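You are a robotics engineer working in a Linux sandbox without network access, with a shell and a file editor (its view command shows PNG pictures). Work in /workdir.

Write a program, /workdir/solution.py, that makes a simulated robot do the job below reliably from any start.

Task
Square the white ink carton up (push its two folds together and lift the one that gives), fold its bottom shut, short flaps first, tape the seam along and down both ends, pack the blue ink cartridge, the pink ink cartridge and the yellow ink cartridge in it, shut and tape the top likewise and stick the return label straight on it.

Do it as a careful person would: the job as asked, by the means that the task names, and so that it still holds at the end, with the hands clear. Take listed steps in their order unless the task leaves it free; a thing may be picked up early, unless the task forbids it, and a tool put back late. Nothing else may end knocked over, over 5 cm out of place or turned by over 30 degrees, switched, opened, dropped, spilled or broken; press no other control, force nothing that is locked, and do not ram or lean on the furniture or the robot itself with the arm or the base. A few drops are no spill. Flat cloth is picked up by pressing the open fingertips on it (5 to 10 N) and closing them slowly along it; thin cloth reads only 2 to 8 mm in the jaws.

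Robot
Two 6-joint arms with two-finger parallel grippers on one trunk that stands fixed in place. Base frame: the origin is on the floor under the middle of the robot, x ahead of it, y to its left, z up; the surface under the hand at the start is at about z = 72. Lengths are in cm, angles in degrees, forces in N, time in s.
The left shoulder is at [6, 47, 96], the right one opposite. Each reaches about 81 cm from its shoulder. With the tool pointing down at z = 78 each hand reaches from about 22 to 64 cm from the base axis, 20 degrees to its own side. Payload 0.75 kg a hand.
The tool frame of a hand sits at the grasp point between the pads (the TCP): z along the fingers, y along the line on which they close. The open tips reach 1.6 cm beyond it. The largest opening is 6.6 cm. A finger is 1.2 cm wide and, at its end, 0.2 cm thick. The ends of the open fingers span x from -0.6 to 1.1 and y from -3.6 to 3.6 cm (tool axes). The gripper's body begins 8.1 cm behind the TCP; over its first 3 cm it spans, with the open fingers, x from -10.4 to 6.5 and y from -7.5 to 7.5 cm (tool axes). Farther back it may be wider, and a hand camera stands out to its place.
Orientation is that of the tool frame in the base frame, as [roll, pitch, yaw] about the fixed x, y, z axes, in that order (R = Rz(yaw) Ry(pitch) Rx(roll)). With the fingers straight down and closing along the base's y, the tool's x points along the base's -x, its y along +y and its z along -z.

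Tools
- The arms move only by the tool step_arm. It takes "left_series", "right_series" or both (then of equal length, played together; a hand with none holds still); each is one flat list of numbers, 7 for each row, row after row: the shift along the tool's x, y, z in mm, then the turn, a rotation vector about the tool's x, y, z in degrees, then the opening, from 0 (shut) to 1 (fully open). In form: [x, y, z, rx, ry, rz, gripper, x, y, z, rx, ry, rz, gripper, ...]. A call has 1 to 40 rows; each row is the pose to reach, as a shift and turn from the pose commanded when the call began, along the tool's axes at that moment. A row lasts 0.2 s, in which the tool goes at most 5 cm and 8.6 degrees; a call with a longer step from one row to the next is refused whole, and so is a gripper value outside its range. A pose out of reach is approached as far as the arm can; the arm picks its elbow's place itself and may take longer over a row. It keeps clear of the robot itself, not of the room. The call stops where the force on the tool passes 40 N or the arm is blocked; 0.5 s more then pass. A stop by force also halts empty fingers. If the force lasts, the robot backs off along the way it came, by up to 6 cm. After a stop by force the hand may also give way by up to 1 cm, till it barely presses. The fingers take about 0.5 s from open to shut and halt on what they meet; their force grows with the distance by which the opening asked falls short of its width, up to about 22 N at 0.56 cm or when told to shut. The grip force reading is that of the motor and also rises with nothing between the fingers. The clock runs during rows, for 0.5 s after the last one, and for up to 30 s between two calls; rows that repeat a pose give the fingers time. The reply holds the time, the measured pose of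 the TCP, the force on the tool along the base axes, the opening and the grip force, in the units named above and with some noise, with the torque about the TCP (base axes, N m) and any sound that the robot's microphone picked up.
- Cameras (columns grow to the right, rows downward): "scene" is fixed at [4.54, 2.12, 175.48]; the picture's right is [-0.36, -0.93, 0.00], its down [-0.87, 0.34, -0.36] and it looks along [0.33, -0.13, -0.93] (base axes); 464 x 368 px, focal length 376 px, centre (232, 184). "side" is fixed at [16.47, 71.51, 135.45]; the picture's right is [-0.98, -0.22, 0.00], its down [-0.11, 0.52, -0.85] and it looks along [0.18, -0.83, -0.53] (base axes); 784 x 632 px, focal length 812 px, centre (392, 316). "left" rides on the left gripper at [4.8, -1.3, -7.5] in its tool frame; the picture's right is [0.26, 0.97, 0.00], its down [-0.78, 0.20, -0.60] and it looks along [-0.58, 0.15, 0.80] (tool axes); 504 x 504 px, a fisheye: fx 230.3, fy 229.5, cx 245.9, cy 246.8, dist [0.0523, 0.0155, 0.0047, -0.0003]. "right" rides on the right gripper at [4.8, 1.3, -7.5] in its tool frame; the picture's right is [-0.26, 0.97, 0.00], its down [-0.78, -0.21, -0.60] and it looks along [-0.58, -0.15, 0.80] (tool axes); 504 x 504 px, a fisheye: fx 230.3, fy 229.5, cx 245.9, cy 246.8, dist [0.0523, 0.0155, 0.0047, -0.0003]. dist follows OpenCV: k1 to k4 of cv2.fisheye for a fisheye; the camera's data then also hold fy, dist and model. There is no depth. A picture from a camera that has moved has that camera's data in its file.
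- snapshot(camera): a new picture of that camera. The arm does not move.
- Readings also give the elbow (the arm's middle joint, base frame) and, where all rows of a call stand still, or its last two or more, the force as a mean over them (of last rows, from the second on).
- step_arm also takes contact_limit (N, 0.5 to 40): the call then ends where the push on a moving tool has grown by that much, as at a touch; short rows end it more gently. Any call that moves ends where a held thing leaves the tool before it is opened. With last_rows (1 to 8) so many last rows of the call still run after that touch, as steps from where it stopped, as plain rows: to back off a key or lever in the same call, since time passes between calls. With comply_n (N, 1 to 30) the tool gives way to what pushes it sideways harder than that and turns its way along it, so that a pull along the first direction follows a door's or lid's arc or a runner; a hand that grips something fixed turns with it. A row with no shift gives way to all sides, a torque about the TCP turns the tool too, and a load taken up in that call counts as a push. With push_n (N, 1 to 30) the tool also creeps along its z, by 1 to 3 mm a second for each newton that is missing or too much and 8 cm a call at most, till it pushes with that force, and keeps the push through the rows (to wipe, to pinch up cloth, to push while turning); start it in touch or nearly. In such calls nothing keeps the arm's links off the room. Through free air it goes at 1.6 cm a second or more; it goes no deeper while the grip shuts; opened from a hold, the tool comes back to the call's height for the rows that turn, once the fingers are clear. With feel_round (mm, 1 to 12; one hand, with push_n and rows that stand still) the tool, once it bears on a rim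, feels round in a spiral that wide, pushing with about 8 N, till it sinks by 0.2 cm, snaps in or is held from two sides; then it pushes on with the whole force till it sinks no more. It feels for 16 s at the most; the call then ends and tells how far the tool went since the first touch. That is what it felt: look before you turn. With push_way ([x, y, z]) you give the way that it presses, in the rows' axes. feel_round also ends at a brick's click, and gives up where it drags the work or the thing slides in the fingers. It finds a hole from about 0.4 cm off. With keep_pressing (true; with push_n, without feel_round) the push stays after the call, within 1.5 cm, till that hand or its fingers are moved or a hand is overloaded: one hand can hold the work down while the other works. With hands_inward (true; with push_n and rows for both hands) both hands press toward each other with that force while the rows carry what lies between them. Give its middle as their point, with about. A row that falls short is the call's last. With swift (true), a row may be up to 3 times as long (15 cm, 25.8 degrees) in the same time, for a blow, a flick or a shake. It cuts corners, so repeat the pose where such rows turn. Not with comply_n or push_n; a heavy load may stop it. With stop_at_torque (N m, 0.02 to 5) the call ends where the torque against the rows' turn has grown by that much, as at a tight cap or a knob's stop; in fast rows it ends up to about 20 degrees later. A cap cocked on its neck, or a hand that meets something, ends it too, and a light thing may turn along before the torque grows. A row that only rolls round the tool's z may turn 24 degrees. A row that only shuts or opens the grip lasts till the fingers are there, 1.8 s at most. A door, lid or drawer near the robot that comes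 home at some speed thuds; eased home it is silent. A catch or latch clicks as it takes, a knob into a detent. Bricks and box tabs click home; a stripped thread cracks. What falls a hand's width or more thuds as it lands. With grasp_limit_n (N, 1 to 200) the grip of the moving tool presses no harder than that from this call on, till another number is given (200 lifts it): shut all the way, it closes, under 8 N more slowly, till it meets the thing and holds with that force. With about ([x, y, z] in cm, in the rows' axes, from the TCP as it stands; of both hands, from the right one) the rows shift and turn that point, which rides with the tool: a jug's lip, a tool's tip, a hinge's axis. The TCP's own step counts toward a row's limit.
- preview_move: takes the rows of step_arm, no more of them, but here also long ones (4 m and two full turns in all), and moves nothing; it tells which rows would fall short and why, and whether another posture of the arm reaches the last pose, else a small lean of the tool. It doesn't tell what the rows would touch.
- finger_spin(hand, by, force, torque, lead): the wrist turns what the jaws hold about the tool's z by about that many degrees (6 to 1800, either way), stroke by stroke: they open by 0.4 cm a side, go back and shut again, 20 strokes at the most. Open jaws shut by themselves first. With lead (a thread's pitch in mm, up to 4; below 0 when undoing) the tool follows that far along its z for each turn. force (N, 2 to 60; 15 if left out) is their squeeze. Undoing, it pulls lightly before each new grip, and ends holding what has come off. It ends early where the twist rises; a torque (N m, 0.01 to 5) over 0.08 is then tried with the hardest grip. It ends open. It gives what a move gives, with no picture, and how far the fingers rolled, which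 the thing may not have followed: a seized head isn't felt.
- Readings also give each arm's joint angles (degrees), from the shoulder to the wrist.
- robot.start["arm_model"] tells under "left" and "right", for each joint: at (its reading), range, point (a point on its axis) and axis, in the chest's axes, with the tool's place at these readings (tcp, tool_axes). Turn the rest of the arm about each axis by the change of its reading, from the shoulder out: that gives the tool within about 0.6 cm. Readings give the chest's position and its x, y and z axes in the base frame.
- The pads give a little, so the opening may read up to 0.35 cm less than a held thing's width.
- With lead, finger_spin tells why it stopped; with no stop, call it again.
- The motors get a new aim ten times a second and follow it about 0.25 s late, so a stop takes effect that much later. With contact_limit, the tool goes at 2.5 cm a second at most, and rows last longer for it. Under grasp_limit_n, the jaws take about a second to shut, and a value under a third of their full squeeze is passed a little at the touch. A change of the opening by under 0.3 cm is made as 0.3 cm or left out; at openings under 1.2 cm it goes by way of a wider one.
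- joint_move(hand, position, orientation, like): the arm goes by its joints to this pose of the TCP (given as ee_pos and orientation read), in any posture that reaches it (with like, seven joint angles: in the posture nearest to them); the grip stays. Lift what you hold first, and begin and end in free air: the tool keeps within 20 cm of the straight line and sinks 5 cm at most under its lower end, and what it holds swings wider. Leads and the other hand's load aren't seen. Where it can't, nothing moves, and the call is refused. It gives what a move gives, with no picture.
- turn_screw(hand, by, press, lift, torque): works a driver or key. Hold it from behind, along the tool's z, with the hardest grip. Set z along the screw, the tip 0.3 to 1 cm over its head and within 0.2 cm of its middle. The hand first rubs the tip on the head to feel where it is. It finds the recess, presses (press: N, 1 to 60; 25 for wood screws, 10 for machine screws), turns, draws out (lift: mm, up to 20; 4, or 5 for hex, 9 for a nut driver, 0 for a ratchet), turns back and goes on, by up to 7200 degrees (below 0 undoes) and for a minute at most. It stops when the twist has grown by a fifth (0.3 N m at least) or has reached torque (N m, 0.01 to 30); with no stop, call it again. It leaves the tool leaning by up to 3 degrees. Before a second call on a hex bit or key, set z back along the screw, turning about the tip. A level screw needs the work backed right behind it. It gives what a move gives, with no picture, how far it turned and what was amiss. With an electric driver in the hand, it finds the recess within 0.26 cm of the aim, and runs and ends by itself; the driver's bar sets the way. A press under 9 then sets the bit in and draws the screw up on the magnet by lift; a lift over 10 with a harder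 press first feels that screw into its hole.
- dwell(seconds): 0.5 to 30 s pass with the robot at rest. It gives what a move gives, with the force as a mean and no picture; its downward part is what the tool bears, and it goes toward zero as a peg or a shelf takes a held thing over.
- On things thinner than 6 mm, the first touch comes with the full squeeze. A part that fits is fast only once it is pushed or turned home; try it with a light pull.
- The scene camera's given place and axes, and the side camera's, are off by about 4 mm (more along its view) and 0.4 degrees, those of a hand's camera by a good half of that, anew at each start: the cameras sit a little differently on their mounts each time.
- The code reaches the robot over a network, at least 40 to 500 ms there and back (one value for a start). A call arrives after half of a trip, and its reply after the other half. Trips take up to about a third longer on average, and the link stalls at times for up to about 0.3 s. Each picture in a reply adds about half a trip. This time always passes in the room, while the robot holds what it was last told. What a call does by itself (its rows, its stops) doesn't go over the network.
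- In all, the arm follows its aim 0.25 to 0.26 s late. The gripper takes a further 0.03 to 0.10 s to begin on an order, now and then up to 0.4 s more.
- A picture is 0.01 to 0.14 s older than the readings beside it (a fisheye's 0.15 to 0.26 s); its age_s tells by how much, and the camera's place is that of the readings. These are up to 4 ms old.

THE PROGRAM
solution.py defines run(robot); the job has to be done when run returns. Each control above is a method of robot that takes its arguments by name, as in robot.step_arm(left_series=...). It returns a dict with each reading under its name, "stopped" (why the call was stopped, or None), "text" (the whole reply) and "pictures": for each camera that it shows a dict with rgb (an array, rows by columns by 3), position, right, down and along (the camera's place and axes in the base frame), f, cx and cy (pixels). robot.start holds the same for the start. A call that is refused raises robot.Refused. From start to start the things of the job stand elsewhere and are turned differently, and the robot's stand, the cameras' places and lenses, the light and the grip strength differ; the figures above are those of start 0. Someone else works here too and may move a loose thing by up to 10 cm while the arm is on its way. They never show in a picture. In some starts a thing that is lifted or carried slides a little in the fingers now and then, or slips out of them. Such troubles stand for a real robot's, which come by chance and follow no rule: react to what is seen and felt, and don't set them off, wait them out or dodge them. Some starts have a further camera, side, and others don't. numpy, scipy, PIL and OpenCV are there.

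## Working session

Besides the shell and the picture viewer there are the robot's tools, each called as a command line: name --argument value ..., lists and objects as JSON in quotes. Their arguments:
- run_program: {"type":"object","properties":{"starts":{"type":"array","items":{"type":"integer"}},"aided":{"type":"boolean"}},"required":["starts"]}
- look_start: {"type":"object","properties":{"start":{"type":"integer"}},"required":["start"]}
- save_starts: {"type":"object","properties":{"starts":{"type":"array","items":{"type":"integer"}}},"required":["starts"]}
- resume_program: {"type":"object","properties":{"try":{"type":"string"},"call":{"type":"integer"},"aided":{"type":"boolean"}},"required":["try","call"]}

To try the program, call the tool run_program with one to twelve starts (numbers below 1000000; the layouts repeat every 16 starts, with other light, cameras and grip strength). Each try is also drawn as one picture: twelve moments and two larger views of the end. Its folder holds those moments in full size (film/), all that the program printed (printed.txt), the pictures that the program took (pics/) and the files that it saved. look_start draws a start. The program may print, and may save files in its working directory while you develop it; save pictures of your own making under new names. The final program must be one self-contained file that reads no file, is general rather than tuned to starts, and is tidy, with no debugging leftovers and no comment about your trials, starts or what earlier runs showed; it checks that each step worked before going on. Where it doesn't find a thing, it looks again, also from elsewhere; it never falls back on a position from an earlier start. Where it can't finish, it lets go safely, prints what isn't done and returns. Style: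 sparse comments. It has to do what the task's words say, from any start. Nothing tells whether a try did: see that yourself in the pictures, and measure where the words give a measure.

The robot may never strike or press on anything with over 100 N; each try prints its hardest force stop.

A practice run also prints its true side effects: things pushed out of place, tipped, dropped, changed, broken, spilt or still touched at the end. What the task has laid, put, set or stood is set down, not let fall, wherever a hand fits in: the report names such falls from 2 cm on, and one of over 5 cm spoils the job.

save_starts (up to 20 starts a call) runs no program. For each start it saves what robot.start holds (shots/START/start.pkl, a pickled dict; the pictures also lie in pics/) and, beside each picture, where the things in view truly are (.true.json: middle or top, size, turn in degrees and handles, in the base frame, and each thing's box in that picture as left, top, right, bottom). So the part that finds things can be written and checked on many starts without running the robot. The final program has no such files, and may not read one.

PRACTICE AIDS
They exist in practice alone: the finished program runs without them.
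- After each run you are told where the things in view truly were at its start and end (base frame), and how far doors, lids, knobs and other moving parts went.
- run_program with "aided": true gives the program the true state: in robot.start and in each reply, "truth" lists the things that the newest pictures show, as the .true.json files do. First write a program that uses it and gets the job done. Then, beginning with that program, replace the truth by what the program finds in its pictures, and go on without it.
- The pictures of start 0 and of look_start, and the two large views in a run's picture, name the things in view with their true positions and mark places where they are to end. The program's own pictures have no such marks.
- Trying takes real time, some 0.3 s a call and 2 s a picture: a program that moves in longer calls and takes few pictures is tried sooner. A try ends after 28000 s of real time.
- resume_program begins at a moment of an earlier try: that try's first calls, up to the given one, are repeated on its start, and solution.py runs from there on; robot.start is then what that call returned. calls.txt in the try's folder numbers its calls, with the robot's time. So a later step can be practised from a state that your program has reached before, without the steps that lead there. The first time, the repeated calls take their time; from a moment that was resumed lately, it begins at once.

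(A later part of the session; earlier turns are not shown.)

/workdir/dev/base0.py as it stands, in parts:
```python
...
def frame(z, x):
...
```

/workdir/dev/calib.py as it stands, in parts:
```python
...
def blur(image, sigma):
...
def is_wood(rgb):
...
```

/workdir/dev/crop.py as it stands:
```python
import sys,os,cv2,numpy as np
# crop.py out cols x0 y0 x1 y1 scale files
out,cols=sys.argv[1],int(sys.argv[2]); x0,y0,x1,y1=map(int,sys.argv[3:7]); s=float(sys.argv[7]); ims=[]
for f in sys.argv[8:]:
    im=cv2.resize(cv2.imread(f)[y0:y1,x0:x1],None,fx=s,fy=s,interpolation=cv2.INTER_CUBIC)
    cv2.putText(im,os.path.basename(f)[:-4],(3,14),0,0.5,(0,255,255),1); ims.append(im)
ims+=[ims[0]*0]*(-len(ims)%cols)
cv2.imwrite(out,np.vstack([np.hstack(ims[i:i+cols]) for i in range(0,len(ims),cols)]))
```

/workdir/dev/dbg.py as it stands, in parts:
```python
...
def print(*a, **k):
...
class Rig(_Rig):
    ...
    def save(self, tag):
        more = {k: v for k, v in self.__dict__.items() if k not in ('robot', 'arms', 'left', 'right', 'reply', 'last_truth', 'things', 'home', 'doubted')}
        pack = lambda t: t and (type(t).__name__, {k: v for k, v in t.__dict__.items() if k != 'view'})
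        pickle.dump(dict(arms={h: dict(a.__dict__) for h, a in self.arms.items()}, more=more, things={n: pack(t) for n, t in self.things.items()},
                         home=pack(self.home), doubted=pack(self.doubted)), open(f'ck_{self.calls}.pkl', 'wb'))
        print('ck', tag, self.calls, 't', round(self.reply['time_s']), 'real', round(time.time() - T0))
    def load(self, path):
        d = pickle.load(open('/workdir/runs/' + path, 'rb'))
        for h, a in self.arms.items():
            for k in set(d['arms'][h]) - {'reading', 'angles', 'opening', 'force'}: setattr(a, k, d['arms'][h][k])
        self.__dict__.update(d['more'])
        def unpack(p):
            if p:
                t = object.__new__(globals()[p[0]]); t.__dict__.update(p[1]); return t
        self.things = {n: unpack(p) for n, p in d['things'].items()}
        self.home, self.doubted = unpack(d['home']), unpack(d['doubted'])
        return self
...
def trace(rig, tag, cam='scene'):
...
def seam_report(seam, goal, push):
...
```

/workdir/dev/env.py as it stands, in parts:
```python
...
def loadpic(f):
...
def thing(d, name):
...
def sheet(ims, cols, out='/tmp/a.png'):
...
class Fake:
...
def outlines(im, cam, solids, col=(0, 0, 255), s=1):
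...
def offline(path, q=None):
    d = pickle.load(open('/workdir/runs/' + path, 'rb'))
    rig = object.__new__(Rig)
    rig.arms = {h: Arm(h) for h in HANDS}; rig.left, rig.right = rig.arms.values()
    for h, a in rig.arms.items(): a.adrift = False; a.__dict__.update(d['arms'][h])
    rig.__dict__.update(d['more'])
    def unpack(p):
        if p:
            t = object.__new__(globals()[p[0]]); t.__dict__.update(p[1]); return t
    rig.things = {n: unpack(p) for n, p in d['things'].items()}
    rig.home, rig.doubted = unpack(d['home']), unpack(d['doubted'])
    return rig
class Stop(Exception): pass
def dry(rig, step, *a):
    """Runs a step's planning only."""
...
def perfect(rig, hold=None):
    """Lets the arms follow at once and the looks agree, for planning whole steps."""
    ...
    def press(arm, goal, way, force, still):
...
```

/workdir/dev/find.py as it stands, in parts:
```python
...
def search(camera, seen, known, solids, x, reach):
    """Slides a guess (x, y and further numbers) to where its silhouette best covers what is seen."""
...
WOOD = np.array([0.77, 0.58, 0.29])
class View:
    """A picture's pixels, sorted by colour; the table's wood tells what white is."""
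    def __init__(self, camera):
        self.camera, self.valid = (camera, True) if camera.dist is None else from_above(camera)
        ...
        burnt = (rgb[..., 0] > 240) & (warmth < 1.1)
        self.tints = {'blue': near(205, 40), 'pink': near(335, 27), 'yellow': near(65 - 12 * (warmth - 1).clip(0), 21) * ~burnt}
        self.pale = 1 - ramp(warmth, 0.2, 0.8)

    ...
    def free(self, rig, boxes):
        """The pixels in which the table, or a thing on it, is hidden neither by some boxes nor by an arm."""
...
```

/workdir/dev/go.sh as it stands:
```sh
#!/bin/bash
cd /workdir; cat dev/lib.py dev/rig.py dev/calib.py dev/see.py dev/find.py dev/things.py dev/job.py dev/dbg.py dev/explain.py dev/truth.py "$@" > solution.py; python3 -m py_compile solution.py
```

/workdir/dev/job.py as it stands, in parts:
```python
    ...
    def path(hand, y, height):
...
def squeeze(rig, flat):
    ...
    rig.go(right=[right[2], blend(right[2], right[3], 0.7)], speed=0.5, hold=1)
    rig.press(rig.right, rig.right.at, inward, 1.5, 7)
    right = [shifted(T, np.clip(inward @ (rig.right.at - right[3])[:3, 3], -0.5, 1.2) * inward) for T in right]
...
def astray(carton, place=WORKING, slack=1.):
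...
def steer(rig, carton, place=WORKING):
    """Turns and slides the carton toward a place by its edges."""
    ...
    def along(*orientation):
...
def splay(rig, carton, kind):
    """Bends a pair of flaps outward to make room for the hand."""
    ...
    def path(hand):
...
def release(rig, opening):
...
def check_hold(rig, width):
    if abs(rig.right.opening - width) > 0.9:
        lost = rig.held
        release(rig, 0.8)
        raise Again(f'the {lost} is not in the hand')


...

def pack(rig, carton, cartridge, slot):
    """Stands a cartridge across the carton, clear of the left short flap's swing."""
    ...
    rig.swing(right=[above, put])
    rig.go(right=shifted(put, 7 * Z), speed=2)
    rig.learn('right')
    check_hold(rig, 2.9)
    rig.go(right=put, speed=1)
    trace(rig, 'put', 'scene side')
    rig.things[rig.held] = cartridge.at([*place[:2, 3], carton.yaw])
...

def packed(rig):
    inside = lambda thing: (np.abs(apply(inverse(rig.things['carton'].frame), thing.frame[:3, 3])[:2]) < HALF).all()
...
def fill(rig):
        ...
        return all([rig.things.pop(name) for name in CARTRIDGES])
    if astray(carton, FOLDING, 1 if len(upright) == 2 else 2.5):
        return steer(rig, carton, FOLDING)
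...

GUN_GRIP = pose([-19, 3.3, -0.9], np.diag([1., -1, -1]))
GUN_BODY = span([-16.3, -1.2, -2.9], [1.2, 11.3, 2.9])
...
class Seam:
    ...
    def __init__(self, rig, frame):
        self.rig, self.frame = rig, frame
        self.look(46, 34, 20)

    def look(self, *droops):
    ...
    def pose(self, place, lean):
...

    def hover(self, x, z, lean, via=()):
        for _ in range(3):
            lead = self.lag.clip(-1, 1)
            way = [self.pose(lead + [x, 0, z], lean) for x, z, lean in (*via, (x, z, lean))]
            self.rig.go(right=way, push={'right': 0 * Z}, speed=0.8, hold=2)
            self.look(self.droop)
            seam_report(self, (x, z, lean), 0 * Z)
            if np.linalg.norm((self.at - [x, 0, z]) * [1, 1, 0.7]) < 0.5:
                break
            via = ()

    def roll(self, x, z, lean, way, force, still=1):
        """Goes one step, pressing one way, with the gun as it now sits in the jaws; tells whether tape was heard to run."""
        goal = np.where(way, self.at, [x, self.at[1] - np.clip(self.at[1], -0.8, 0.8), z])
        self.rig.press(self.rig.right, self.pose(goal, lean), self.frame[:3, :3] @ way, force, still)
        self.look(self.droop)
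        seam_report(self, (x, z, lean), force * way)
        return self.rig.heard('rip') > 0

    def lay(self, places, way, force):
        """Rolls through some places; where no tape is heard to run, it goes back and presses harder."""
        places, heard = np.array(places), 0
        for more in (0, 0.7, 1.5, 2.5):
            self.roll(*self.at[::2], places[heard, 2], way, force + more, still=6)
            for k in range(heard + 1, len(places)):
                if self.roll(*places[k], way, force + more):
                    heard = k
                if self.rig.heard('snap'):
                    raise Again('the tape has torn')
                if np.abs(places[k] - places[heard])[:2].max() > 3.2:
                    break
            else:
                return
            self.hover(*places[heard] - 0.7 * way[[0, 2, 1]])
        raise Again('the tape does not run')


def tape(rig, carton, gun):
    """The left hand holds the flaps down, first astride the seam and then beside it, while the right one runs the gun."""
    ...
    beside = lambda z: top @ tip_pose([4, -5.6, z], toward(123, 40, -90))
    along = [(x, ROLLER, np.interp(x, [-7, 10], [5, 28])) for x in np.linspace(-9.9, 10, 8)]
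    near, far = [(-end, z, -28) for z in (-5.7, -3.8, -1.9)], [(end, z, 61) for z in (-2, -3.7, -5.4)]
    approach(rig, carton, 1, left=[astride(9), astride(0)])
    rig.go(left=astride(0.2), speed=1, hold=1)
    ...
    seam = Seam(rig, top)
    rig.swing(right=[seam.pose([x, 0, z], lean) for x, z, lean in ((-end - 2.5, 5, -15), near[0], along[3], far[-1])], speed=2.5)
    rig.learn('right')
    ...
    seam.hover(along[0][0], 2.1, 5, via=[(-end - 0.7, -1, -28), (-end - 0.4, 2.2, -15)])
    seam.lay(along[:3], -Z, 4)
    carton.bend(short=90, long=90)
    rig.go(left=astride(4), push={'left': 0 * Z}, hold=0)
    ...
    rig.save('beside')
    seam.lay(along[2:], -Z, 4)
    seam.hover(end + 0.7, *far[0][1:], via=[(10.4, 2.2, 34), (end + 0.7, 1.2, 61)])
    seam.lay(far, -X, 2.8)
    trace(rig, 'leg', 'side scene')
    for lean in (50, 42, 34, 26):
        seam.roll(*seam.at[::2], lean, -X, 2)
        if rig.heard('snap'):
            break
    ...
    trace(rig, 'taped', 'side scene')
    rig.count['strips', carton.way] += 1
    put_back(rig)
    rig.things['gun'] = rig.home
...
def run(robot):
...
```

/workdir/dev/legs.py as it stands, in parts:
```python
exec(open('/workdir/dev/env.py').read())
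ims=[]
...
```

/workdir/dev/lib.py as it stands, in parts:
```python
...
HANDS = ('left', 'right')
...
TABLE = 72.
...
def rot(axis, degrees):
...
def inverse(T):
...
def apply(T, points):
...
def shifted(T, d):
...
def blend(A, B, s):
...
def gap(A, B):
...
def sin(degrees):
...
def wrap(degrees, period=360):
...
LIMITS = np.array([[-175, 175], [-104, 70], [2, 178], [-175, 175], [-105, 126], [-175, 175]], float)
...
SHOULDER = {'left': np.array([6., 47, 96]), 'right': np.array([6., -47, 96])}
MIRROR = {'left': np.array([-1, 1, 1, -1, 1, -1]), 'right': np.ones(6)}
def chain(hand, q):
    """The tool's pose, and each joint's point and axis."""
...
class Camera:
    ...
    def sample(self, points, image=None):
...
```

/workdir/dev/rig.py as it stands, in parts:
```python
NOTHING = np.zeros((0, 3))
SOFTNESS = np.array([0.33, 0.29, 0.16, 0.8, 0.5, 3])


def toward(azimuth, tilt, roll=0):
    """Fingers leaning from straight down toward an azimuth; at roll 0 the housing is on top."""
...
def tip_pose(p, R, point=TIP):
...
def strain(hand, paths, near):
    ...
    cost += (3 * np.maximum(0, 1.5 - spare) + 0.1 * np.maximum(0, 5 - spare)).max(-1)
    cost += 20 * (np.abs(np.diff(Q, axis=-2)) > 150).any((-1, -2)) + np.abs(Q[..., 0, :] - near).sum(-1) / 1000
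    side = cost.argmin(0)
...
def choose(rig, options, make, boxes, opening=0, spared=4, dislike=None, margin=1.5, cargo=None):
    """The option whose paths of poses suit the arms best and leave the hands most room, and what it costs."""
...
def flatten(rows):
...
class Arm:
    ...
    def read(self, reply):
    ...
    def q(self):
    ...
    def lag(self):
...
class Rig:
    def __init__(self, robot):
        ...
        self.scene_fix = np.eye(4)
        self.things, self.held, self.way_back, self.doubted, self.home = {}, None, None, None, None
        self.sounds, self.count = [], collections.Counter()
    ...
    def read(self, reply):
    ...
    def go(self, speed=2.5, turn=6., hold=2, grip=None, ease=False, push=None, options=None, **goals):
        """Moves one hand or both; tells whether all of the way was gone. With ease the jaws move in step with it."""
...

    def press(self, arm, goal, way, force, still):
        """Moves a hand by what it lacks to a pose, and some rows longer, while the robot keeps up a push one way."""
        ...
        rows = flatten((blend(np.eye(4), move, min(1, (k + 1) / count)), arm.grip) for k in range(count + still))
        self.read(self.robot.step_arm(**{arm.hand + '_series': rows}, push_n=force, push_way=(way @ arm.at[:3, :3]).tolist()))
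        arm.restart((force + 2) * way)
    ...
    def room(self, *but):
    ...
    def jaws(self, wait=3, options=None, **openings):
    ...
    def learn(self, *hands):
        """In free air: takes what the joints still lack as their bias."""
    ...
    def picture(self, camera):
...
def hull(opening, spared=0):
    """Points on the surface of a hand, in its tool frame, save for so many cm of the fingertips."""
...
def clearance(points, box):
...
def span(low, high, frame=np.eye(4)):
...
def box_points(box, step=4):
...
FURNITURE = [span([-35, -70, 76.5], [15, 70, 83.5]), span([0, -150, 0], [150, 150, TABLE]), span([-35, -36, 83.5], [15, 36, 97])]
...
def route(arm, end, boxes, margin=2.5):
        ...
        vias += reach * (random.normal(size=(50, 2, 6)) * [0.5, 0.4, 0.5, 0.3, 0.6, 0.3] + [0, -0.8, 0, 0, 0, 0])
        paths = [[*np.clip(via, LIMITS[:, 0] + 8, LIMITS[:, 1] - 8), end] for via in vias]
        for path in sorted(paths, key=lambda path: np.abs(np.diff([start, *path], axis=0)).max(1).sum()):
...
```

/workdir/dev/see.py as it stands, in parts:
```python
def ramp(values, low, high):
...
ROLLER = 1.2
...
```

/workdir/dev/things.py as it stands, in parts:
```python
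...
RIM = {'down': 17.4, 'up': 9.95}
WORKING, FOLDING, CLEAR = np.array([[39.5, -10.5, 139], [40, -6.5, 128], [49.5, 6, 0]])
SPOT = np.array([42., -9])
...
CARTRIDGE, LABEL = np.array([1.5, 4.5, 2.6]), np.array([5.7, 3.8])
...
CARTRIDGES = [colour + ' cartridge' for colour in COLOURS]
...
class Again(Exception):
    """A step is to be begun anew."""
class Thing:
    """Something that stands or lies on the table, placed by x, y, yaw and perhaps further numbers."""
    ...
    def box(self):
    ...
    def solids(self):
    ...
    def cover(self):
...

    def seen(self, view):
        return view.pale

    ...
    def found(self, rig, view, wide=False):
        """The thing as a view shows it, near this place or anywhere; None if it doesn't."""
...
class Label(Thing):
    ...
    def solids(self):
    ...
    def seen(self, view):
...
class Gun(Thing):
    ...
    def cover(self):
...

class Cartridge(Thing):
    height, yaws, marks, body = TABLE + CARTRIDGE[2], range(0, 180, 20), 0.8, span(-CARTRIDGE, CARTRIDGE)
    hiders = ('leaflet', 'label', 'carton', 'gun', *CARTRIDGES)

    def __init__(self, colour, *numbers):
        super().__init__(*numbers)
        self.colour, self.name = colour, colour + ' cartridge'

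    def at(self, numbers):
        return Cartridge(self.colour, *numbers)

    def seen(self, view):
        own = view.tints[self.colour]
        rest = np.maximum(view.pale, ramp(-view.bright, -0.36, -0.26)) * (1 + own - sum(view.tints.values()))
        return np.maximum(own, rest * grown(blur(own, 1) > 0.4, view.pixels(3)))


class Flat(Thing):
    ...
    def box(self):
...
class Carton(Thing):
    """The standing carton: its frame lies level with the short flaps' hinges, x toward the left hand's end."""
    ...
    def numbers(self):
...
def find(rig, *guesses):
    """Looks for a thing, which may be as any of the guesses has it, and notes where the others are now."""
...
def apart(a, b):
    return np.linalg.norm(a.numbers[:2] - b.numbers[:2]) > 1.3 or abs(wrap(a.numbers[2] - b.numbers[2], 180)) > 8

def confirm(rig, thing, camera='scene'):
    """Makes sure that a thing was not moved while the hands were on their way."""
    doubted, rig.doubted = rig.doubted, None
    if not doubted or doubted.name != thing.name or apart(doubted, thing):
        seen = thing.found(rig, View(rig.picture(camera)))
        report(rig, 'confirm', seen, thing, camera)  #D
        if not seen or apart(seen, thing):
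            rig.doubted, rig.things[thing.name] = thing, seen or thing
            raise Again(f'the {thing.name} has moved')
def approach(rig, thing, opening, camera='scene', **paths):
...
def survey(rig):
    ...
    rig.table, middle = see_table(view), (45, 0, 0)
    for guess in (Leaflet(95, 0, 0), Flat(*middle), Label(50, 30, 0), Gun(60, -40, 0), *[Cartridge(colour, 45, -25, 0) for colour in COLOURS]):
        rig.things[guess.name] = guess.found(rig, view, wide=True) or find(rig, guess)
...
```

```bash
cd /workdir; cat > dev/calls.py <<'EOF'
import re,sys
t=open(sys.argv[1]+'/replies.txt').read().split('\n#')
h=sys.argv[4] if len(sys.argv)>4 else 'right'
for b in t:
    n=int(re.match(r'#?(\d+)',b)[1])
    if int(sys.argv[2])<=n<=int(sys.argv[3]):
        g=lambda k:re.search(h+'_'+k+r': (.*)',b)[1].replace(' ','')
        print(n,g('ee_pos'),g('joint angles'),'o',g('opening'),'F',g('force'),*[l[:60] for l in b.split('\n') if re.match('stopped|heard|.*out of reach',l)])
EOF
python3 dev/calls.py runs/085_start3 270 281; sed -n 272,280p runs/085_start3/calls.txt | cut -c1-120; python3 dev/calls.py runs/085_start10 270 277; grep -n "grasp_limit_n" dev/job_084.py | cut -c1-100
```

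```text
271 [19.74,7.0,113.02] [91.9,23.7,0.0,60.7,-53.4,75.5,24.5] o 2.18 F [-0.1,1.9,-4.4]
272 [19.73,7.0,113.06] [91.9,23.7,0.0,60.6,-53.4,75.4,24.5] o 2.18 F [-0.2,2.0,-3.7]
275 [3.99,-26.51,150.53] [144.8,-27.4,0.0,46.7,-51.2,87.2,27.5] o 2.15 F [-1.1,1.2,-10.0] right hand out of reach, approached as far as the arm can: r
276 [4.65,-27.64,151.32] [137.7,-27.1,0.0,42.4,-42.2,87.5,24.0] o 2.15 F [1.0,0.3,-12.8]
277 [47.06,-38.09,114.64] [13.8,-4.3,0.0,82.5,-3.4,75.3,144.8] o 2.15 F [1.6,0.3,-0.6]
278 [47.59,-48.97,97.67] [-3.8,10.4,0.0,92.7,2.4,73.6,168.6] o 0.0 F [-0.5,0.5,-0.5] heard: thud stopped in row 15 (right hand): the held thing left the tool
279 [47.31,-48.98,96.64] [-3.8,11.6,0.0,93.1,2.3,74.0,168.4] o 0.0 F [2.0,-0.9,-0.9]
280 [47.32,-48.98,96.66] [-3.8,11.6,0.0,93.1,2.3,74.0,168.4] o 0.0 F [1.1,-1.1,-2.5]
281 [42.46,-49.12,75.13] [-4.0,26.6,0.0,120.1,2.4,29.5,167.6] o 0.0 F [1.5,-1.2,9.7]
272 684.5 s step_arm
273 685.1 s snapshot
274 685.8 s snapshot
275 692.8 s step_arm
276 694.8 s joint_move
277 703.9 s step_arm
278 708.2 s step_arm
279 710.0 s step_arm
280 711.2 s joint_move
270 [24.56,3.83,100.36] [85.2,20.9,0.0,88.1,-58.7,56.7,48.4] o 2.21 F [-3.5,9.3,-2.1]
272 [25.78,2.76,101.71] [81.8,16.0,0.0,91.7,-54.5,50.0,48.7] o 2.21 F [-3.2,8.9,0.0]
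274 [21.62,6.37,111.59] [89.4,22.4,0.0,64.9,-52.2,72.3,26.0] o 2.21 F [-0.8,-2.9,-6.3] heard: snap
275 [21.62,6.39,111.64] [89.4,22.3,0.0,64.8,-52.2,72.2,26.0] o 2.21 F [1.1,-2.9,-5.7]
449:    rig.jaws(right=opening, options={'grasp_limit_n': 200})
483:    rig.jaws(right=0, options={'grasp_limit_n': 14})
540:    rig.jaws(right=0, options={'grasp_limit_n': 12})
545:    rig.jaws(right=0, wait=1, options={'grasp_limit_n': 200})
```

```bash
cd /workdir; f(){ sed -E 's/ (lb|rb|LW)=-?[0-9]+//g; s/,nan//g; s/ fit [^o]*o/ o/; s/\| r [^|]*\|//' | cut -c1-${W:-150}; }; awk '/Again/{n++} n==1' runs/085_start9/out.txt | grep -v choose | head -14 | f; cd runs/085_start9; python3 ../../dev/crop.py /tmp/a.png 4 150 100 650 500 0.75 $(ls *held_side.png *leg_side.png | sort | head -4)
```

```text
Again: the tape has torn.
ck round 240 t 578 real 1147
find q0.87 carton 39.3,-10.1,139.3,86.6,85,88,93,73 err -0.5,-0.1,0.3,-3.4,-6 | off -0.1,0.2,-0.2 
  bare 0.81875753
confirm q0.82 carton 39.2,-10.1,139.5,87.2,85,88,93,79 err -0.8,0.2,0.5,-0.2,-11,9,3,-0 | off -0.0,-0.0,0.2 scene
246held l 35.7,-6.9,91.0 lag -0.2,0.1,-0.9 F 2,-2,14   C=[34.8, -15.9, 84.6]/-41/90 bb=80 bt=8 fb=79 ft=-1
confirm q0.56 gun 76.5,-54.3,345.3 err -0.0,0.2,0.3 | off 0.3,0.0,-0.2 right
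  !! 255 ['stopped in row 6 (right hand): the arm was blocked; the commanded pose is now the measured one']
ck gun 255 t 624 real 1231
 261 -13.2,-5.7,-28.0 p0,0 at -13.7,-0.3,-4.5 ang -27,-1,-0 lag 0.4,0.3,-1.2 o1.91 F 1,1,-4 rip
 263 -13.2,-5.7,-28.0 p0,0 at -13.2,-0.1,-5.6 ang -27,-1,-0 lag 0.4,0.3,-1.1 o1.89 F -1,-2,-4 rip
 265 -13.2,-5.6,-28.0 p3,0 at -12.9,0.6,-7.2 ang -24,1,-1 lag 0.0,0.1,-0.0 o1.93 F -8,-6,-4 rip
 267 -12.5,-3.8,-28.0 p3,0 at -12.0,0.7,-5.3 ang -26,1,-1 lag -0.0,0.0,0.0 o1.95 F -5,-0,-8 rip
 269 -12.5,-1.9,-28.0 p3,0 at -10.8,0.0,-2.0 ang -27,0,-0 lag -0.0,0.1,-0.0 o1.95 F -7,-5,-7 rip
```

View /tmp/a.png

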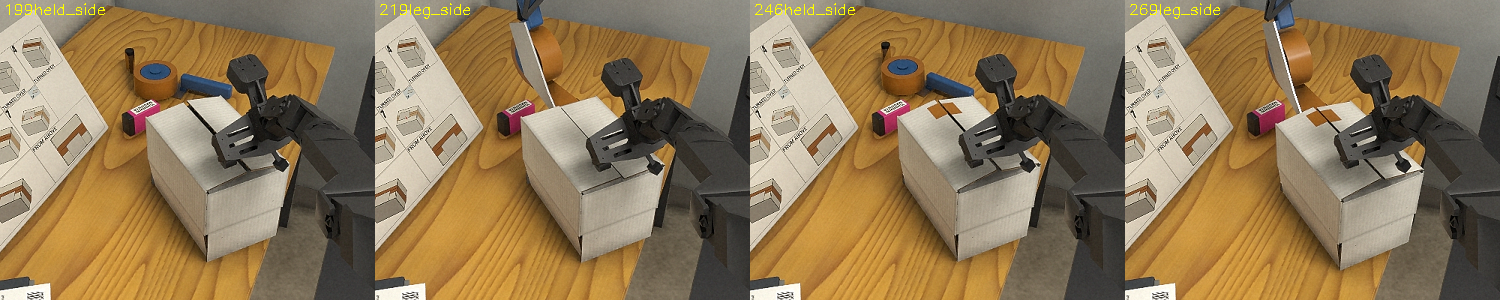

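```bash
cd /workdir; python3 dev/calls.py runs/085_start0 393 396 | cut -c1-150; grep -h "meet the robot" runs/08[25]_start*/out.txt | wc -l; python3 - <<'EOF'
exec(open('/workdir/dev/env.py').read())
for d in sorted(glob.glob('runs/08[25]_start*')):
    t=open(d+'/replies.txt').read().split('\n#'); n=0
    for b in t:
        m=re.search(r'(left|right) hand out of reach.*meet the robot',b)
        if m and n<2:
            n+=1; h=m[1]; q=np.delete(eval(re.search(h+'_joint angles: (.*)',b)[1]),2)*MIRROR[h]
            T,P,_=chain(h,q)
            big=apply(T,box_points(span([-10.4,-7.5,-11.1],[6.5,7.5,-8.1]),1.5))
            c=lambda p,k:round(float(clearance(p,FURNITURE[k])),1)
            print(d[5:],b[:3],h[0],'tcp',T[:3,3].round(),'z',T[:3,2].round(1),'q',q.round(),'hull',c(apply(T,hull(.8)),0),c(apply(T,hull(.8)),2),'box',c(big,0),'wrist',P[3].round(), 'to shoulder',round(np.linalg.norm((apply(T,hull(.8))-SHOULDER[h])[:,:2],axis=1).min(),1))
EOF
```

```text
393 [21.62,-41.98,85.84] [19.5,-14.8,0.0,149.2,-1.7,54.6,113.0] o 5.24 F [-1.5,-0.1,-0.7]
395 [21.81,-42.31,81.79] [18.6,-5.7,0.0,152.0,-2.5,42.7,113.2] o 5.24 F [1.1,1.0,2.4] right hand out of reach, approached as far as the arm can: r
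396 [21.8,-42.29,81.75] [18.7,-5.6,0.0,152.0,-2.4,42.5,113.3] o 0.0 F [1.4,0.4,-0.7]
23
082_start0 366 r tcp [ 28. -16.  88.] z [ 0.8  0.3 -0.5] q [  77.   12.  139. -100.   49.  -30.] hull -0.1 -2.9 box -0.2 wrist [ 12. -21.  98.] to shoulder 23.5
082_start0 367 r tcp [ 28. -16.  88.] z [ 0.8  0.3 -0.5] q [  77.   12.  139. -100.   49.  -30.] hull -0.3 -3.1 box -0.3 wrist [ 12. -21.  98.] to shoulder 23.5
082_start12 331 r tcp [ 25. -18.  88.] z [ 0.8  0.2 -0.5] q [ 85.  10. 142. -91.  54. -31.] hull -0.7 -4.8 box -0.7 wrist [  8. -22.  98.] to shoulder 22.1
082_start12 333 r tcp [ 25. -18.  87.] z [ 0.8  0.2 -0.5] q [ 85.  10. 142. -91.  53. -31.] hull -0.8 -4.8 box -0.8 wrist [  8. -22.  98.] to shoulder 22.3
082_start3 427 r tcp [ 27. -12.  86.] z [ 0.8  0.  -0.6] q [ 82.  21. 122. -73.  56. -43.] hull -1.0 -3.5 box -0.9 wrist [ 11. -13.  98.] to shoulder 29.3
082_start3 444 r tcp [ 27. -18.  86.] z [ 0.8  0.1 -0.6] q [ 78.  12. 137. -85.  50. -34.] hull -0.9 -3.5 box -0.5 wrist [ 11. -20.  98.] to shoulder 23.8
085_start0 395 r tcp [ 22. -42.  82.] z [-0.1 -0.1 -1. ] q [ 19.  -6. 152.  -2.  43. 113.] hull 3.0 3.2 box 6.8 wrist [ 25. -41. 101.] to shoulder 9.7
085_start0 406 r tcp [ 22. -42.  82.] z [-0.1 -0.1 -1. ] q [ 18.  -8. 152.  -2.  45. 113.] hull 2.9 3.2 box 7.5 wrist [ 24. -41. 102.] to shoulder 9.4
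085_start3 445 l tcp [27.  2. 80.] z [ 0.2 -0.8 -0.5] q [-60.  32. 124.  22. -36. -11.] hull 2.2 2.2 box 1.4 wrist [23. 18. 91.] to shoulder 30.0
```

```bash
cd /workdir; grep -n "LIMITS =" -A1 dev/lib.py | cut -c1-200; python3 - <<'EOF'
exec(open('/workdir/dev/env.py').read())
E=[]
for d in glob.glob('runs/085_start*'):
    for b in open(d+'/replies.txt').read().split('\n#'):
        for h in HANDS:
            q=eval(re.search(h+'_joint angles: (.*)',b)[1]); E.append([q[3],q[5]])
E=np.array(E); print(np.sort(E[:,0])[::-1][:60:3].round())
EOF
```

```text
95:LIMITS = np.array([[-175, 175], [-104, 70], [2, 178], [-175, 175], [-105, 126], [-175, 175]], float)
96-TOOL_AT_ZERO = np.array([[0, 0, 1], [0, 1, 0], [-1, 0, 0]], float)
[152. 152. 152. 152. 149. 149. 149. 148. 148. 148. 148. 148. 146. 146. 145. 144. 144. 144. 143. 143.]
```

```bash
cd /workdir; cp dev/job.py dev/job_085.py; cp dev/things.py dev/things_085.py; cp dev/rig.py dev/rig_085.py; python3 - <<'EOF'
exec(open('/workdir/dev/env.py').read())
rig=offline('085_start7/ck_513.pkl'); print(rig.table[0][:2,3]-rig.table[1][:2],rig.table[0][:2,3]+rig.table[1][:2], rig.things['gun'].numbers)
fs=sorted(glob.glob('runs/085_start7/p5*right.pkl')); ims=[]
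for f in fs[:1]+sorted(glob.glob('runs/085_start7/p5*scene.pkl'))[-1:]:
    cam,D=loadpic(f)
    for h in HANDS: rig.arms[h].angles=D['q'][h]-rig.arms[h].offset
    v=View(cam); g=rig.things['gun']; t=g.found(rig,v); print(f,rig.fitted,thing(D,'blue tape gun') and thing(D,'blue tape gun')['centre'])
    im=np.uint8(v.camera.rgb)[...,::-1].copy(); im[~v.free(rig,[])]//=2; outlines(im,v.camera,g.solids()); ims.append(cv2.resize(im,(440,440)))
sheet(ims,2)
EOF
```

```text
[ 27.56 -73.07] [98.   65.09] [ 60.54 -63.19 336.41]
runs/085_start7/p530_right.pkl 0.39834866 [50.4, -52.5, 74.9]
runs/085_start7/p548_scene.pkl 0.6691889 [50.4, -52.5, 74.9]
```

View /tmp/a.png

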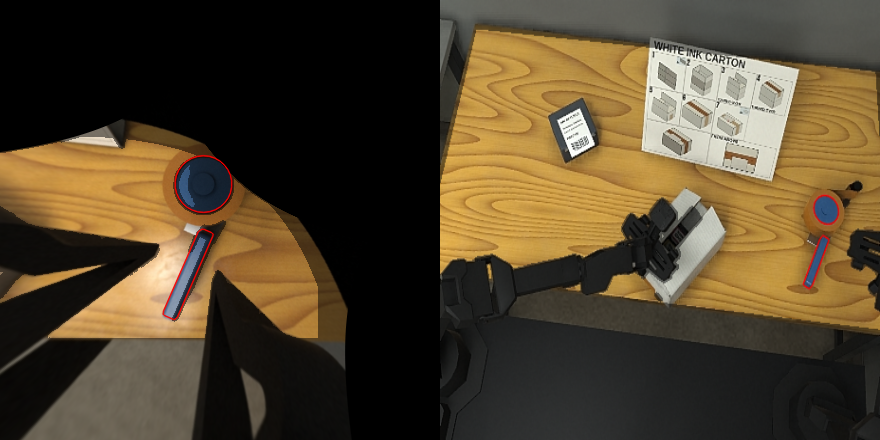

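```bash
cd /workdir; cat > /tmp/g.py <<'EOF'
src=open('/workdir/dev/env.py').read()
exec(src)
class V2(View):
    def __init__(s,cam):
        super().__init__(cam)
        rgb=s.camera.rgb; white=np.median(cam.rgb[is_wood(cam.rgb)],0)/WOOD
        r,g,b=cv2.split(blur(np.float32(rgb/np.where(rgb>250,rgb.clip(1),white)),0.5))
        s.w=(r-b)/(r+b+0.06)/0.43
for d in sorted(glob.glob('runs/085_start*')):
    out=open(d+'/out.txt').read(); cks=[int(x) for x in re.findall(r'ck gun (\d+)',out)][:2]; row=[]
    for ck in cks[:1]+([534] if d.endswith('t7') else []):
        rig=offline(d[5:]+'/ck_%d.pkl'%(ck if ck!=534 else 513)); rig.held=None
        f=max(f for f in glob.glob(d+'/p*right.pkl') if int(os.path.basename(f)[1:4])<ck)
        for f in (f, d+'/p028_scene.pkl' if os.path.exists(d+'/p028_scene.pkl') else d+'/p033_scene.pkl'):
            cam,D=loadpic(f)
            for h in HANDS: rig.arms[h].angles=D['q'][h]-rig.arms[h].offset
            v=V2(cam); g=rig.things['gun']; g.found(rig,v); a=rig.fitted
            v.tints['blue']=np.maximum(v.tints['blue'],ramp(-v.w,0.12,0.35)); t=g.found(rig,v)
            k=v.free(rig,[g.box()]+[rig.things['blue cartridge'].box()])
            row.append('%.2f>%.2f(%d%%)'%(a,rig.fitted,100*v.tints['blue'][k].mean()))
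    print(d[9:],*row)
EOF
python3 /tmp/g.py
```

```text
start0 0.93>0.93(0%) 0.73>0.87(0%)
start1 0.90>0.91(0%) 0.69>0.84(0%)
start10 0.90>0.91(0%) 0.62>0.80(0%)
start12 0.92>0.93(0%) 0.72>0.86(0%)
start13 0.92>0.92(0%) 0.68>0.83(0%)
start2 0.90>0.92(0%) 0.67>0.83(0%)
start3 0.92>0.93(0%) 0.68>0.83(0%)
start4 0.90>0.91(0%) 0.71>0.84(0%)
start5 0.93>0.93(0%) 0.72>0.86(0%)
start6 0.93>0.93(0%) 0.75>0.88(0%)Traceback (most recent call last):
  File "/tmp/g.py", line 19, in <module>
    k=v.free(rig,[g.box()]+[rig.things['blue cartridge'].box()])
                            ~~~~~~~~~~^^^^^^^^^^^^^^^^^^
KeyError: 'blue cartridge'
```

```bash
cd /workdir; python3 - <<'EOF'
def edit(p, *pairs):
    s=open(p).read()
    for a,b in pairs:
        if isinstance(a,tuple):
            i=s.index(a[0]); j=s.index(a[1],i); s=s[:i]+b+s[j:]
        else:
            assert s.count(a)==1,(p,a,s.count(a)); s=s.replace(a,b)
    open(p,'w').write(s)
open('dev/ed.py','w').write('''def edit(p, *pairs):
    s=open(p).read()
    for a,b in pairs:
        if isinstance(a,tuple):
            i=s.index(a[0]); j=s.index(a[1],i); s=s[:i]+b+s[j:]
        else:
            assert s.count(a)==1,(p,a,s.count(a)); s=s.replace(a,b)
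    open(p,'w').write(s)
''')
edit('dev/find.py',("self.tints = {'blue': near(205, 40), 'pink': near(335, 27), 'yellow': near(65 - 12 * (warmth - 1).clip(0), 21) * ~burnt}",
"self.tints = {'blue': np.maximum(near(205, 40), ramp(-warmth, 0.12, 0.35)), 'pink': near(335, 27),\n                      'yellow': near(65 - 12 * (warmth - 1).clip(0), 21) * ~burnt}"))
edit('dev/rig.py',
("    cost += 20 * (np.abs(np.diff(Q, axis=-2))", "    cost += np.maximum(0, Q[..., 2] - FOLDED).max(-1) / 2\n    cost += 20 * (np.abs(np.diff(Q, axis=-2))"),
("SOFTNESS = np.array([0.33, 0.29, 0.16, 0.8, 0.5, 3])\n","SOFTNESS = np.array([0.33, 0.29, 0.16, 0.8, 0.5, 3])\nFOLDED = 147\n"),
("np.clip(via, LIMITS[:, 0] + 8, LIMITS[:, 1] - 8)","np.clip(via, LIMITS[:, 0] + 8, LIMITS[:, 1] - [8, 8, 178 - FOLDED, 8, 8, 8])"),
("self.things, self.held, self.way_back, self.doubted, self.home = {}, None, None, None, None","self.things, self.doubted, self.held, self.way_back, self.home = {}, {}, None, None, None"),
(("    def press(self","        self.read(self.robot.step_arm(**{arm.hand + '_series': rows}, push_n"),'''    def press(self, arm, goal, way, force, wait):
        """Waits some rows, then moves a hand by what it lacks to a pose, while the robot keeps up a push one way."""
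        move = inverse(arm.at) @ goal
        count = 1 + int(gap(arm.at, goal)[0] / 0.6)
        rows = flatten((blend(np.eye(4), move, np.clip(k / count, 0, 1)), arm.grip) for k in range(1 - wait, count + 2))
'''))
edit('dev/things.py',
("WORKING, FOLDING, CLEAR = np.array([[39.5, -10.5, 139], [40, -6.5, 128], [49.5, 6, 0]])","WORKING, FOLDING, PACKING, CLEAR = np.array([[39.5, -10.5, 139], [40, -6.5, 128], [41, -3.3, 128], [49.5, 6, 0]])"),
(("class Cartridge(Thing):","    def seen(self, view):\n        own ="),'''class Cartridge(Thing):
    yaws, marks, hiders = range(0, 180, 20), 0.8, ('leaflet', 'label', 'carton', 'gun', *CARTRIDGES)

    def __init__(self, colour, half, *numbers):
        self.colour, self.name, self.half, self.height, self.body = colour, colour + ' cartridge', half, TABLE + half[2], span(-half, half)
        super().__init__(*numbers)

    def at(self, numbers):
        return Cartridge(self.colour, self.half, *numbers)

    def found(self, rig, view, wide=False):
        """One that has slipped out of the hand may have toppled."""
        ways = [self, Cartridge(self.colour, self.half[::-1], *self.numbers)][:1 + (rig.count['slips', self.name] > 0)]
        fits = filter(None, (Thing.found(way, rig, view, wide) for way in ways))
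        return max(fits, key=lambda fit: fit.area * (1.08 if fit.height == self.height else 1), default=None)

'''),
("Cartridge(colour, 45, -25, 0)","Cartridge(colour, CARTRIDGE, 45, -25, 0)"),
("or abs(wrap(a.numbers[2] - b.numbers[2], 180)) > 8","or abs(wrap(a.numbers[2] - b.numbers[2], 180)) > 8 or a.height != b.height"),
(("    doubted, rig.doubted = rig.doubted, None","        seen = thing.found(rig, View(rig.picture(camera)))"),"    doubted = rig.doubted.pop(thing.name, None)\n    if not doubted or apart(doubted, thing):\n"),
("rig.doubted, rig.things[thing.name] = thing, seen or thing","rig.doubted[thing.name], rig.things[thing.name] = thing, seen or thing"))
edit('dev/dbg.py',("doubted=pack(self.doubted))","doubted=None)"),("self.home, self.doubted = unpack(d['home']), unpack(d['doubted'])","self.home, self.doubted = unpack(d['home']), {}\n        for t in self.things.values():\n            if isinstance(t, Cartridge) and not hasattr(t, 'half'): t.__init__(t.colour, CARTRIDGE, *t.numbers)"))
edit('dev/env.py',("rig.home, rig.doubted = unpack(d['home']), unpack(d['doubted'])","rig.home, rig.doubted = unpack(d['home']), {}\n    for t in rig.things.values():\n        if isinstance(t, Cartridge) and not hasattr(t, 'half'): t.__init__(t.colour, CARTRIDGE, *t.numbers)"))
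edit('dev/job.py',
("        lost = rig.held\n","        lost = rig.held\n        rig.count['slips', lost] += 1\n"),
(("def pack(rig","def packed"),'''def pack(rig, carton, cartridge, edge):
    """Sets a cartridge across the carton, beside what is there up to an edge."""
    arm, (half, _, height) = rig.right, cartridge.half
    slot, width = edge + 1 + half, 2 * half - 0.1
    place = carton.frame @ pose([slot, 0, (0.35 if abs(slot) + half < 3.7 else 0.8) + height - RIM['up']])

    def stages(side, tilt, lean, shift, turned):
        grip = tip_pose([0, shift, 0.6], toward(side, tilt))
        pick, put = cartridge.frame @ pose(R=rot(Y, lean)) @ grip, place @ pose(R=rot(Z, turned)) @ pose(sin(side) * tilt / 20 * Y) @ grip
        return {'right': [shifted(pick, 9 * Z), pick, shifted(put, 17 * Z), put]}

    options = itertools.product((90, -90), range(-28, 29, 7), (0, -8, 8, -16, 16) if half < 2 else (0,), (0, -1.5, 1.5), (0, 180))
    opening = min(1, width / 6.6 + 0.35)
    option, _ = choose(rig, options, stages, rig.room('carton', cartridge.name, *packed(rig)) + carton.cover(), opening - 0.15, spared=0, margin=2,
                       dislike=lambda side, tilt, lean, shift, turned: (tilt / 40)**2 + abs(lean) / 16 + abs(shift) / 5)
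    over, pick, above, put = path = stages(*option)['right']
    approach(rig, cartridge, opening, 'right', right=path)
    rig.go(right=pick, speed=1.2)
    rig.jaws(right=0, options={'grasp_limit_n': 14})
    rig.held, rig.way_back, arm.cargo = cartridge.name, [over, pick, over], apply(inverse(pick), box_points(cartridge.box(), 3))
    trace(rig, 'gripped')
    check_hold(rig, width)
    rig.go(right=over, speed=1.5)
    check_hold(rig, width)
    approach(rig, carton, 0, right=[above, put])
    check_hold(rig, width)
    rig.go(right=[shifted(put, 7 * Z), put], speed=1.2)
    trace(rig, 'put', 'scene side')
    if arm.lag[2] < -1.2:
        raise Again('the cartridge does not go down')
    rig.things[rig.held] = cartridge.at([*place[:2, 3], carton.yaw])
    release(rig, width / 6.6 + 0.12)
    rig.go(right=above, speed=2)


'''),
(("    if astray(carton, FOLDING, 1 if len(upright)","GUN_GRIP ="),'''    if astray(carton, PACKING, 1 if len(upright) == 2 else 2.5):
        return steer(rig, carton, PACKING)
    if upright:
        return splay(rig, carton, upright[0])
    cartridge = min(left_out, key=lambda thing: (thing.half[0], thing.numbers[0]))
    edge = sum(2 * rig.things[name].half[0] + 1 for name in packed(rig)) - 8.5
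    return pack(rig, carton, cartridge if cartridge.view is carton.view else find(rig, cartridge), edge)


'''),
("        self.rig, self.frame = rig, frame\n","        self.rig, self.frame, self.torn = rig, frame, False\n"),
(("    def hover(self","def tape(rig"),'''    def hover(self, x, z, lean, via=()):
        """Goes through the air, with a look after the places on the way."""
        for way in [via][:len(via)] + 3 * [[(x, z, lean)]]:
            lead = self.lag.clip(-1, 1)
            self.rig.go(right=[self.pose(lead + [x, 0, z], lean) for x, z, lean in way], push={'right': 0 * Z}, speed=0.8, hold=2)
            self.look(self.droop)
            seam_report(self, way[-1], 0 * Z)
            if np.linalg.norm((self.at - [x, 0, z]) * [1, 1, 0.7]) < 0.5:
                break

    def roll(self, x, z, lean, way, force, wait=0):
        """Goes one step, pressing one way, with the gun as it now sits in the jaws; tells whether tape was heard to run."""
        goal = np.where(way, self.at, [x, self.at[1] - np.clip(self.at[1], -0.8, 0.8), z])
        self.rig.press(self.rig.right, self.pose(goal, lean), self.frame[:3, :3] @ way, force, wait)
        self.look(self.droop)
        seam_report(self, (x, z, lean), force * way)
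        return self.rig.heard('rip') > 0

    def lay(self, places, way, force, round_edge=False):
        """Lands at the first place and rolls through the others; where no tape is heard to run, it goes back and presses harder."""
        places, heard = np.array(places), 0
        for more in (0, 0.7, 1.5, 2.5):
            self.rig.heard('rip')
            for step, k in enumerate(range(heard + 1, len(places))):
                if self.roll(*places[k], way, force + more, wait=0 if step else 16):
                    heard = k
                self.torn |= bool(self.rig.heard('snap') and way[0] <= 0 and self.at[2] > -4.5)
                if np.abs(places[k] - places[heard])[:2].max() > 3.2 or round_edge and not heard:
                    break
            else:
                return
            self.hover(*places[heard] - 0.7 * way[[0, 2, 1]])
        raise Again('the tape does not run')


'''),
(("    along = [(x, ROLLER","    approach(rig, carton, 1, left=[astride(9)"),'''    along = [(x, ROLLER, np.interp(x, [-7, 10], [5, 28])) for x in (-10.2, -9.2, -6.8, -4, -1.2, 1.6, 4.4, 7.2, 10)]
    near, far = [(-end, z, -28) for z in (-5.7, -4.2, -3, -1.2)], [(end, z, 61) for z in (-1, -1.6, -4.2, -6.2)]
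'''),
("near[0], along[3], far[-1])]","near[0], along[4], far[-1])]"),
("    seam.lay(along[:3], -Z, 4)\n","    seam.lay(along[:4], -Z, 4, round_edge=True)\n"),
("    seam.lay(along[2:], -Z, 4)\n","    seam.lay(along[3:], -Z, 4)\n"),
("    seam.lay(far, -X, 2.8)\n","    seam.lay(far, -X, 3.3, round_edge=True)\n"),
("        seam.roll(*seam.at[::2], lean, -X, 2)\n","        seam.roll(*seam.at[::2], lean, -X, 2.8)\n"),
("    rig.count['strips', carton.way] += 1\n","    rig.count['strips', carton.way] += not seam.torn\n"),
("rig.press(rig.right, rig.right.at, inward, 1.5, 7)","rig.press(rig.right, rig.right.at, inward, 1.5, 6)"),
)
EOF
grep -n "lay(along\[3:\]" -B7 dev/job.py | cut -c1-120 | head -10; python3 - <<'EOF'
exec(open('/workdir/dev/env.py').read())
import io, contextlib
rig=perfect(offline('085_start10/ck_319.pkl')); rnd=np.random.default_rng(1)
rig.things['carton']=c=Carton('up',38.8,-5,127,90,-48,-40,-48,-36)
rig.things['pink cartridge']=rig.things['pink cartridge'].at([57,-37,0]); rig.things['yellow cartridge']=rig.things['yellow cartridge'].at([50,-37,0])
for x,y,a in [(21.6,-43,2),(21.6,-43,90),(24,-34,3),(22,-27,0),(22,-27,90),(33.5,-24.6,7),(33.5,-24.6,90),(43,-24,108),(43,-26,0),(44.6,-30.4,88),(36,-29,0),(63.5,-29,-27)]:
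    t=time.time(); b=rig.things['blue cartridge'].at([x,y,a]); rig.things['blue cartridge']=b
    print((x,y,a),end=''); dry(rig,pack,c,b,-0.5)
print(time.time()-t)
EOF
```

```text
647-    seam.hover(along[0][0], 2.1, 5, via=[(-end - 0.7, -1, -28), (-end - 0.4, 2.2, -15)])
648-    seam.lay(along[:4], -Z, 4, round_edge=True)
649-    carton.bend(short=90, long=90)
650-    rig.go(left=astride(4), push={'left': 0 * Z}, hold=0)
651-    rig.go(left=[beside(3), beside(0.2)], grip={'left': 0}, ease=True, speed=1.5, hold=1)
652-    rig.go(left=beside(0.2), push={'left': -14 * Z}, hold=1)
653-    rig.save('beside')
654:    seam.lay(along[3:], -Z, 4)
(21.6, -43, 2)  choose pack [-90.   14.   16.   -1.5   0. ] 2.4
(21.6, -43, 90)  choose pack [-90 -28  -8   0 180] 3.4 | r strain 0.6 11@3 0.5 15@3 0.3
(24, -34, 3)  choose pack [-90   7   0   0   0] 1.5
(22, -27, 0)  choose pack [ 90   7   8   0 180] 2.2
(22, -27, 90)  choose pack [-90   0   0   0   0] 3.2 | r strain 0.7 13@3 0.2
(33.5, -24.6, 7)  choose pack [-90.   14.    0.   -1.5   0. ] 2.4
(33.5, -24.6, 90)  choose pack [ 90 -28   0   0   0] 3.1 | r strain 0.8 11@3 0.5 15@3 0.3
(43, -24, 108)  choose pack [-90.   14.    0.   -1.5   0. ] 4.0 | r strain 0.4 14@1 0.0 15@1 0.5
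(43, -26, 0)  choose pack [ 90   7   0   0 180] 2.6 | r strain 0.4 14@1 0.3
(44.6, -30.4, 88)  choose pack [-90   7  -8   0   0] 1.8
(36, -29, 0)  choose pack [-90.   14.    0.   -1.5   0. ] 1.3
(63.5, -29, -27)  choose pack [ 90.   14.    0.    1.5 180. ] 2.2
0.11684608459472656
```

```bash
cd /workdir; python3 - <<'EOF'
exec(open('dev/ed.py').read())
edit('dev/job.py',("""    check_hold(rig, width)
    rig.go(right=[shifted(put, 7 * Z), put], speed=1.2)
""","""    rig.go(right=shifted(put, 7 * Z), speed=2)
    rig.learn('right')
    check_hold(rig, width)
    rig.go(right=put, speed=1)
"""))
exec(open('/workdir/dev/env.py').read())
R=[]
for d in sorted(glob.glob('runs/085_start*')):
    ck=re.search(r'ck after 0 (\d+)',open(d+'/out.txt').read())[1]
    rig=offline(d[5:]+'/ck_%s.pkl'%ck); cam,D=loadpic(d+'/p%03d_scene.pkl'%int(ck)); v=View(cam)
    for n in CARTRIDGES:
        c=rig.things[n]; a=c.found(rig,v); b=Cartridge(c.colour,c.half[::-1],*c.numbers).found(rig,v)
        R.append(b.area/a.area if b else 0)
print(np.sort(R).round(2)[::3], max(R))
ims=[]
for s in (10,13):
    f=sorted(glob.glob('runs/085_start%d/p6*scene.pkl'%s))[-1]; cam,D=loadpic(f)
    rig=offline('085_start%d/ck_%d.pkl'%(s,{10:650,13:632}[s])); F=rig.things['carton'].frame
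    xs,ys=np.meshgrid(np.arange(14,-14,-0.06),np.arange(-10,10,0.06))
    ims.append(np.uint8(cam.sample(apply(F,np.dstack([xs,ys,xs*0+0.6])),cam.rgb))[...,::-1])
sheet(ims,2)
EOF
awk '/#### 8/,0' runs/085_start13/out.txt | grep -E 'bare|Again|!!|choose' | cut -c1-150
```

```text
  bare 0.0
  choose stick [90 35] 1.2
  choose stick [ 10 180] 0.4
  bare 1.0Traceback (most recent call last):
  File "<stdin>", line 13, in <module>
  File "<string>", line 7, in loadpic
FileNotFoundError: [Errno 2] No such file or directory: 'runs/085_start4/p033_scene.pkl'
```

View /tmp/a.png

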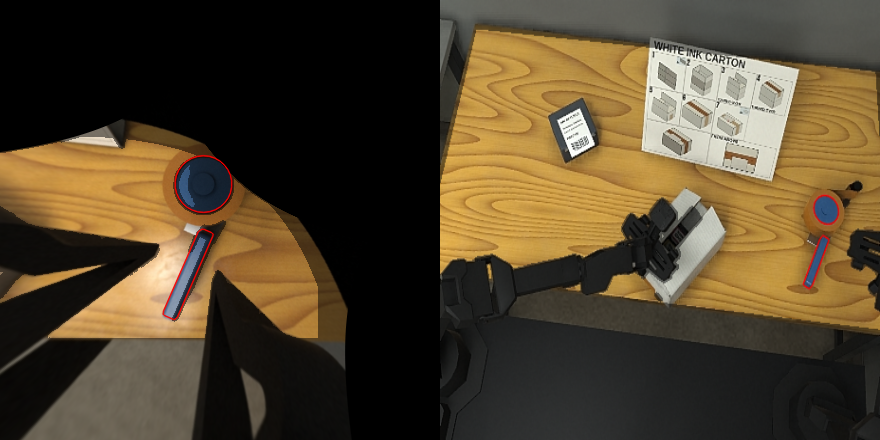

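```bash
cd /workdir; python3 - <<'EOF'
exec(open('/workdir/dev/env.py').read())
R=[]
for d in sorted(glob.glob('runs/085_start*')):
    ck=re.search(r'ck after 0 (\d+)',open(d+'/out.txt').read())[1]
    rig=offline(d[5:]+'/ck_%s.pkl'%ck); cam,D=loadpic(d+'/p028_scene.pkl')
    for h in HANDS: rig.arms[h].angles=D['q'][h]-rig.arms[h].offset
    v=View(cam)
    for n in CARTRIDGES:
        c=rig.things[n]; a=c.found(rig,v); b=Cartridge(c.colour,c.half[::-1],*c.numbers).found(rig,v)
        R.append(b.area/a.area if a and b else 0)
print(np.sort(R).round(2)[::3], max(R))
ims=[]
for s in (10,13):
    f=sorted(glob.glob('runs/085_start%d/p6*scene.pkl'%s))[-1]; cam,D=loadpic(f)
    rig=offline('085_start%d/ck_%d.pkl'%(s,{10:650,13:632}[s])); F=rig.things['carton'].frame
    xs,ys=np.meshgrid(np.arange(14,-14,-0.07),np.arange(-10,10,0.07))
    ims.append(np.uint8(cam.sample(apply(F,np.dstack([xs,ys,xs*0+0.6])),cam.rgb))[...,::-1])
sheet(ims,2)
EOF
sed -n '/#### 0/,/#### 1/p' runs/085_start4/out.txt | grep '!!' | cut -c1-100
```

```text
[0.   0.   0.   0.   0.   0.   0.   0.   0.75 0.76 0.8  0.84] 1.0439833
  !! not found blue cartridge scene False 0.0
  !! not found blue cartridge scene True 0.2628882
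  !! not found blue cartridge left False 0.0
  !! not found blue cartridge left True 0.0
  !! not found blue cartridge right False 0.0
```

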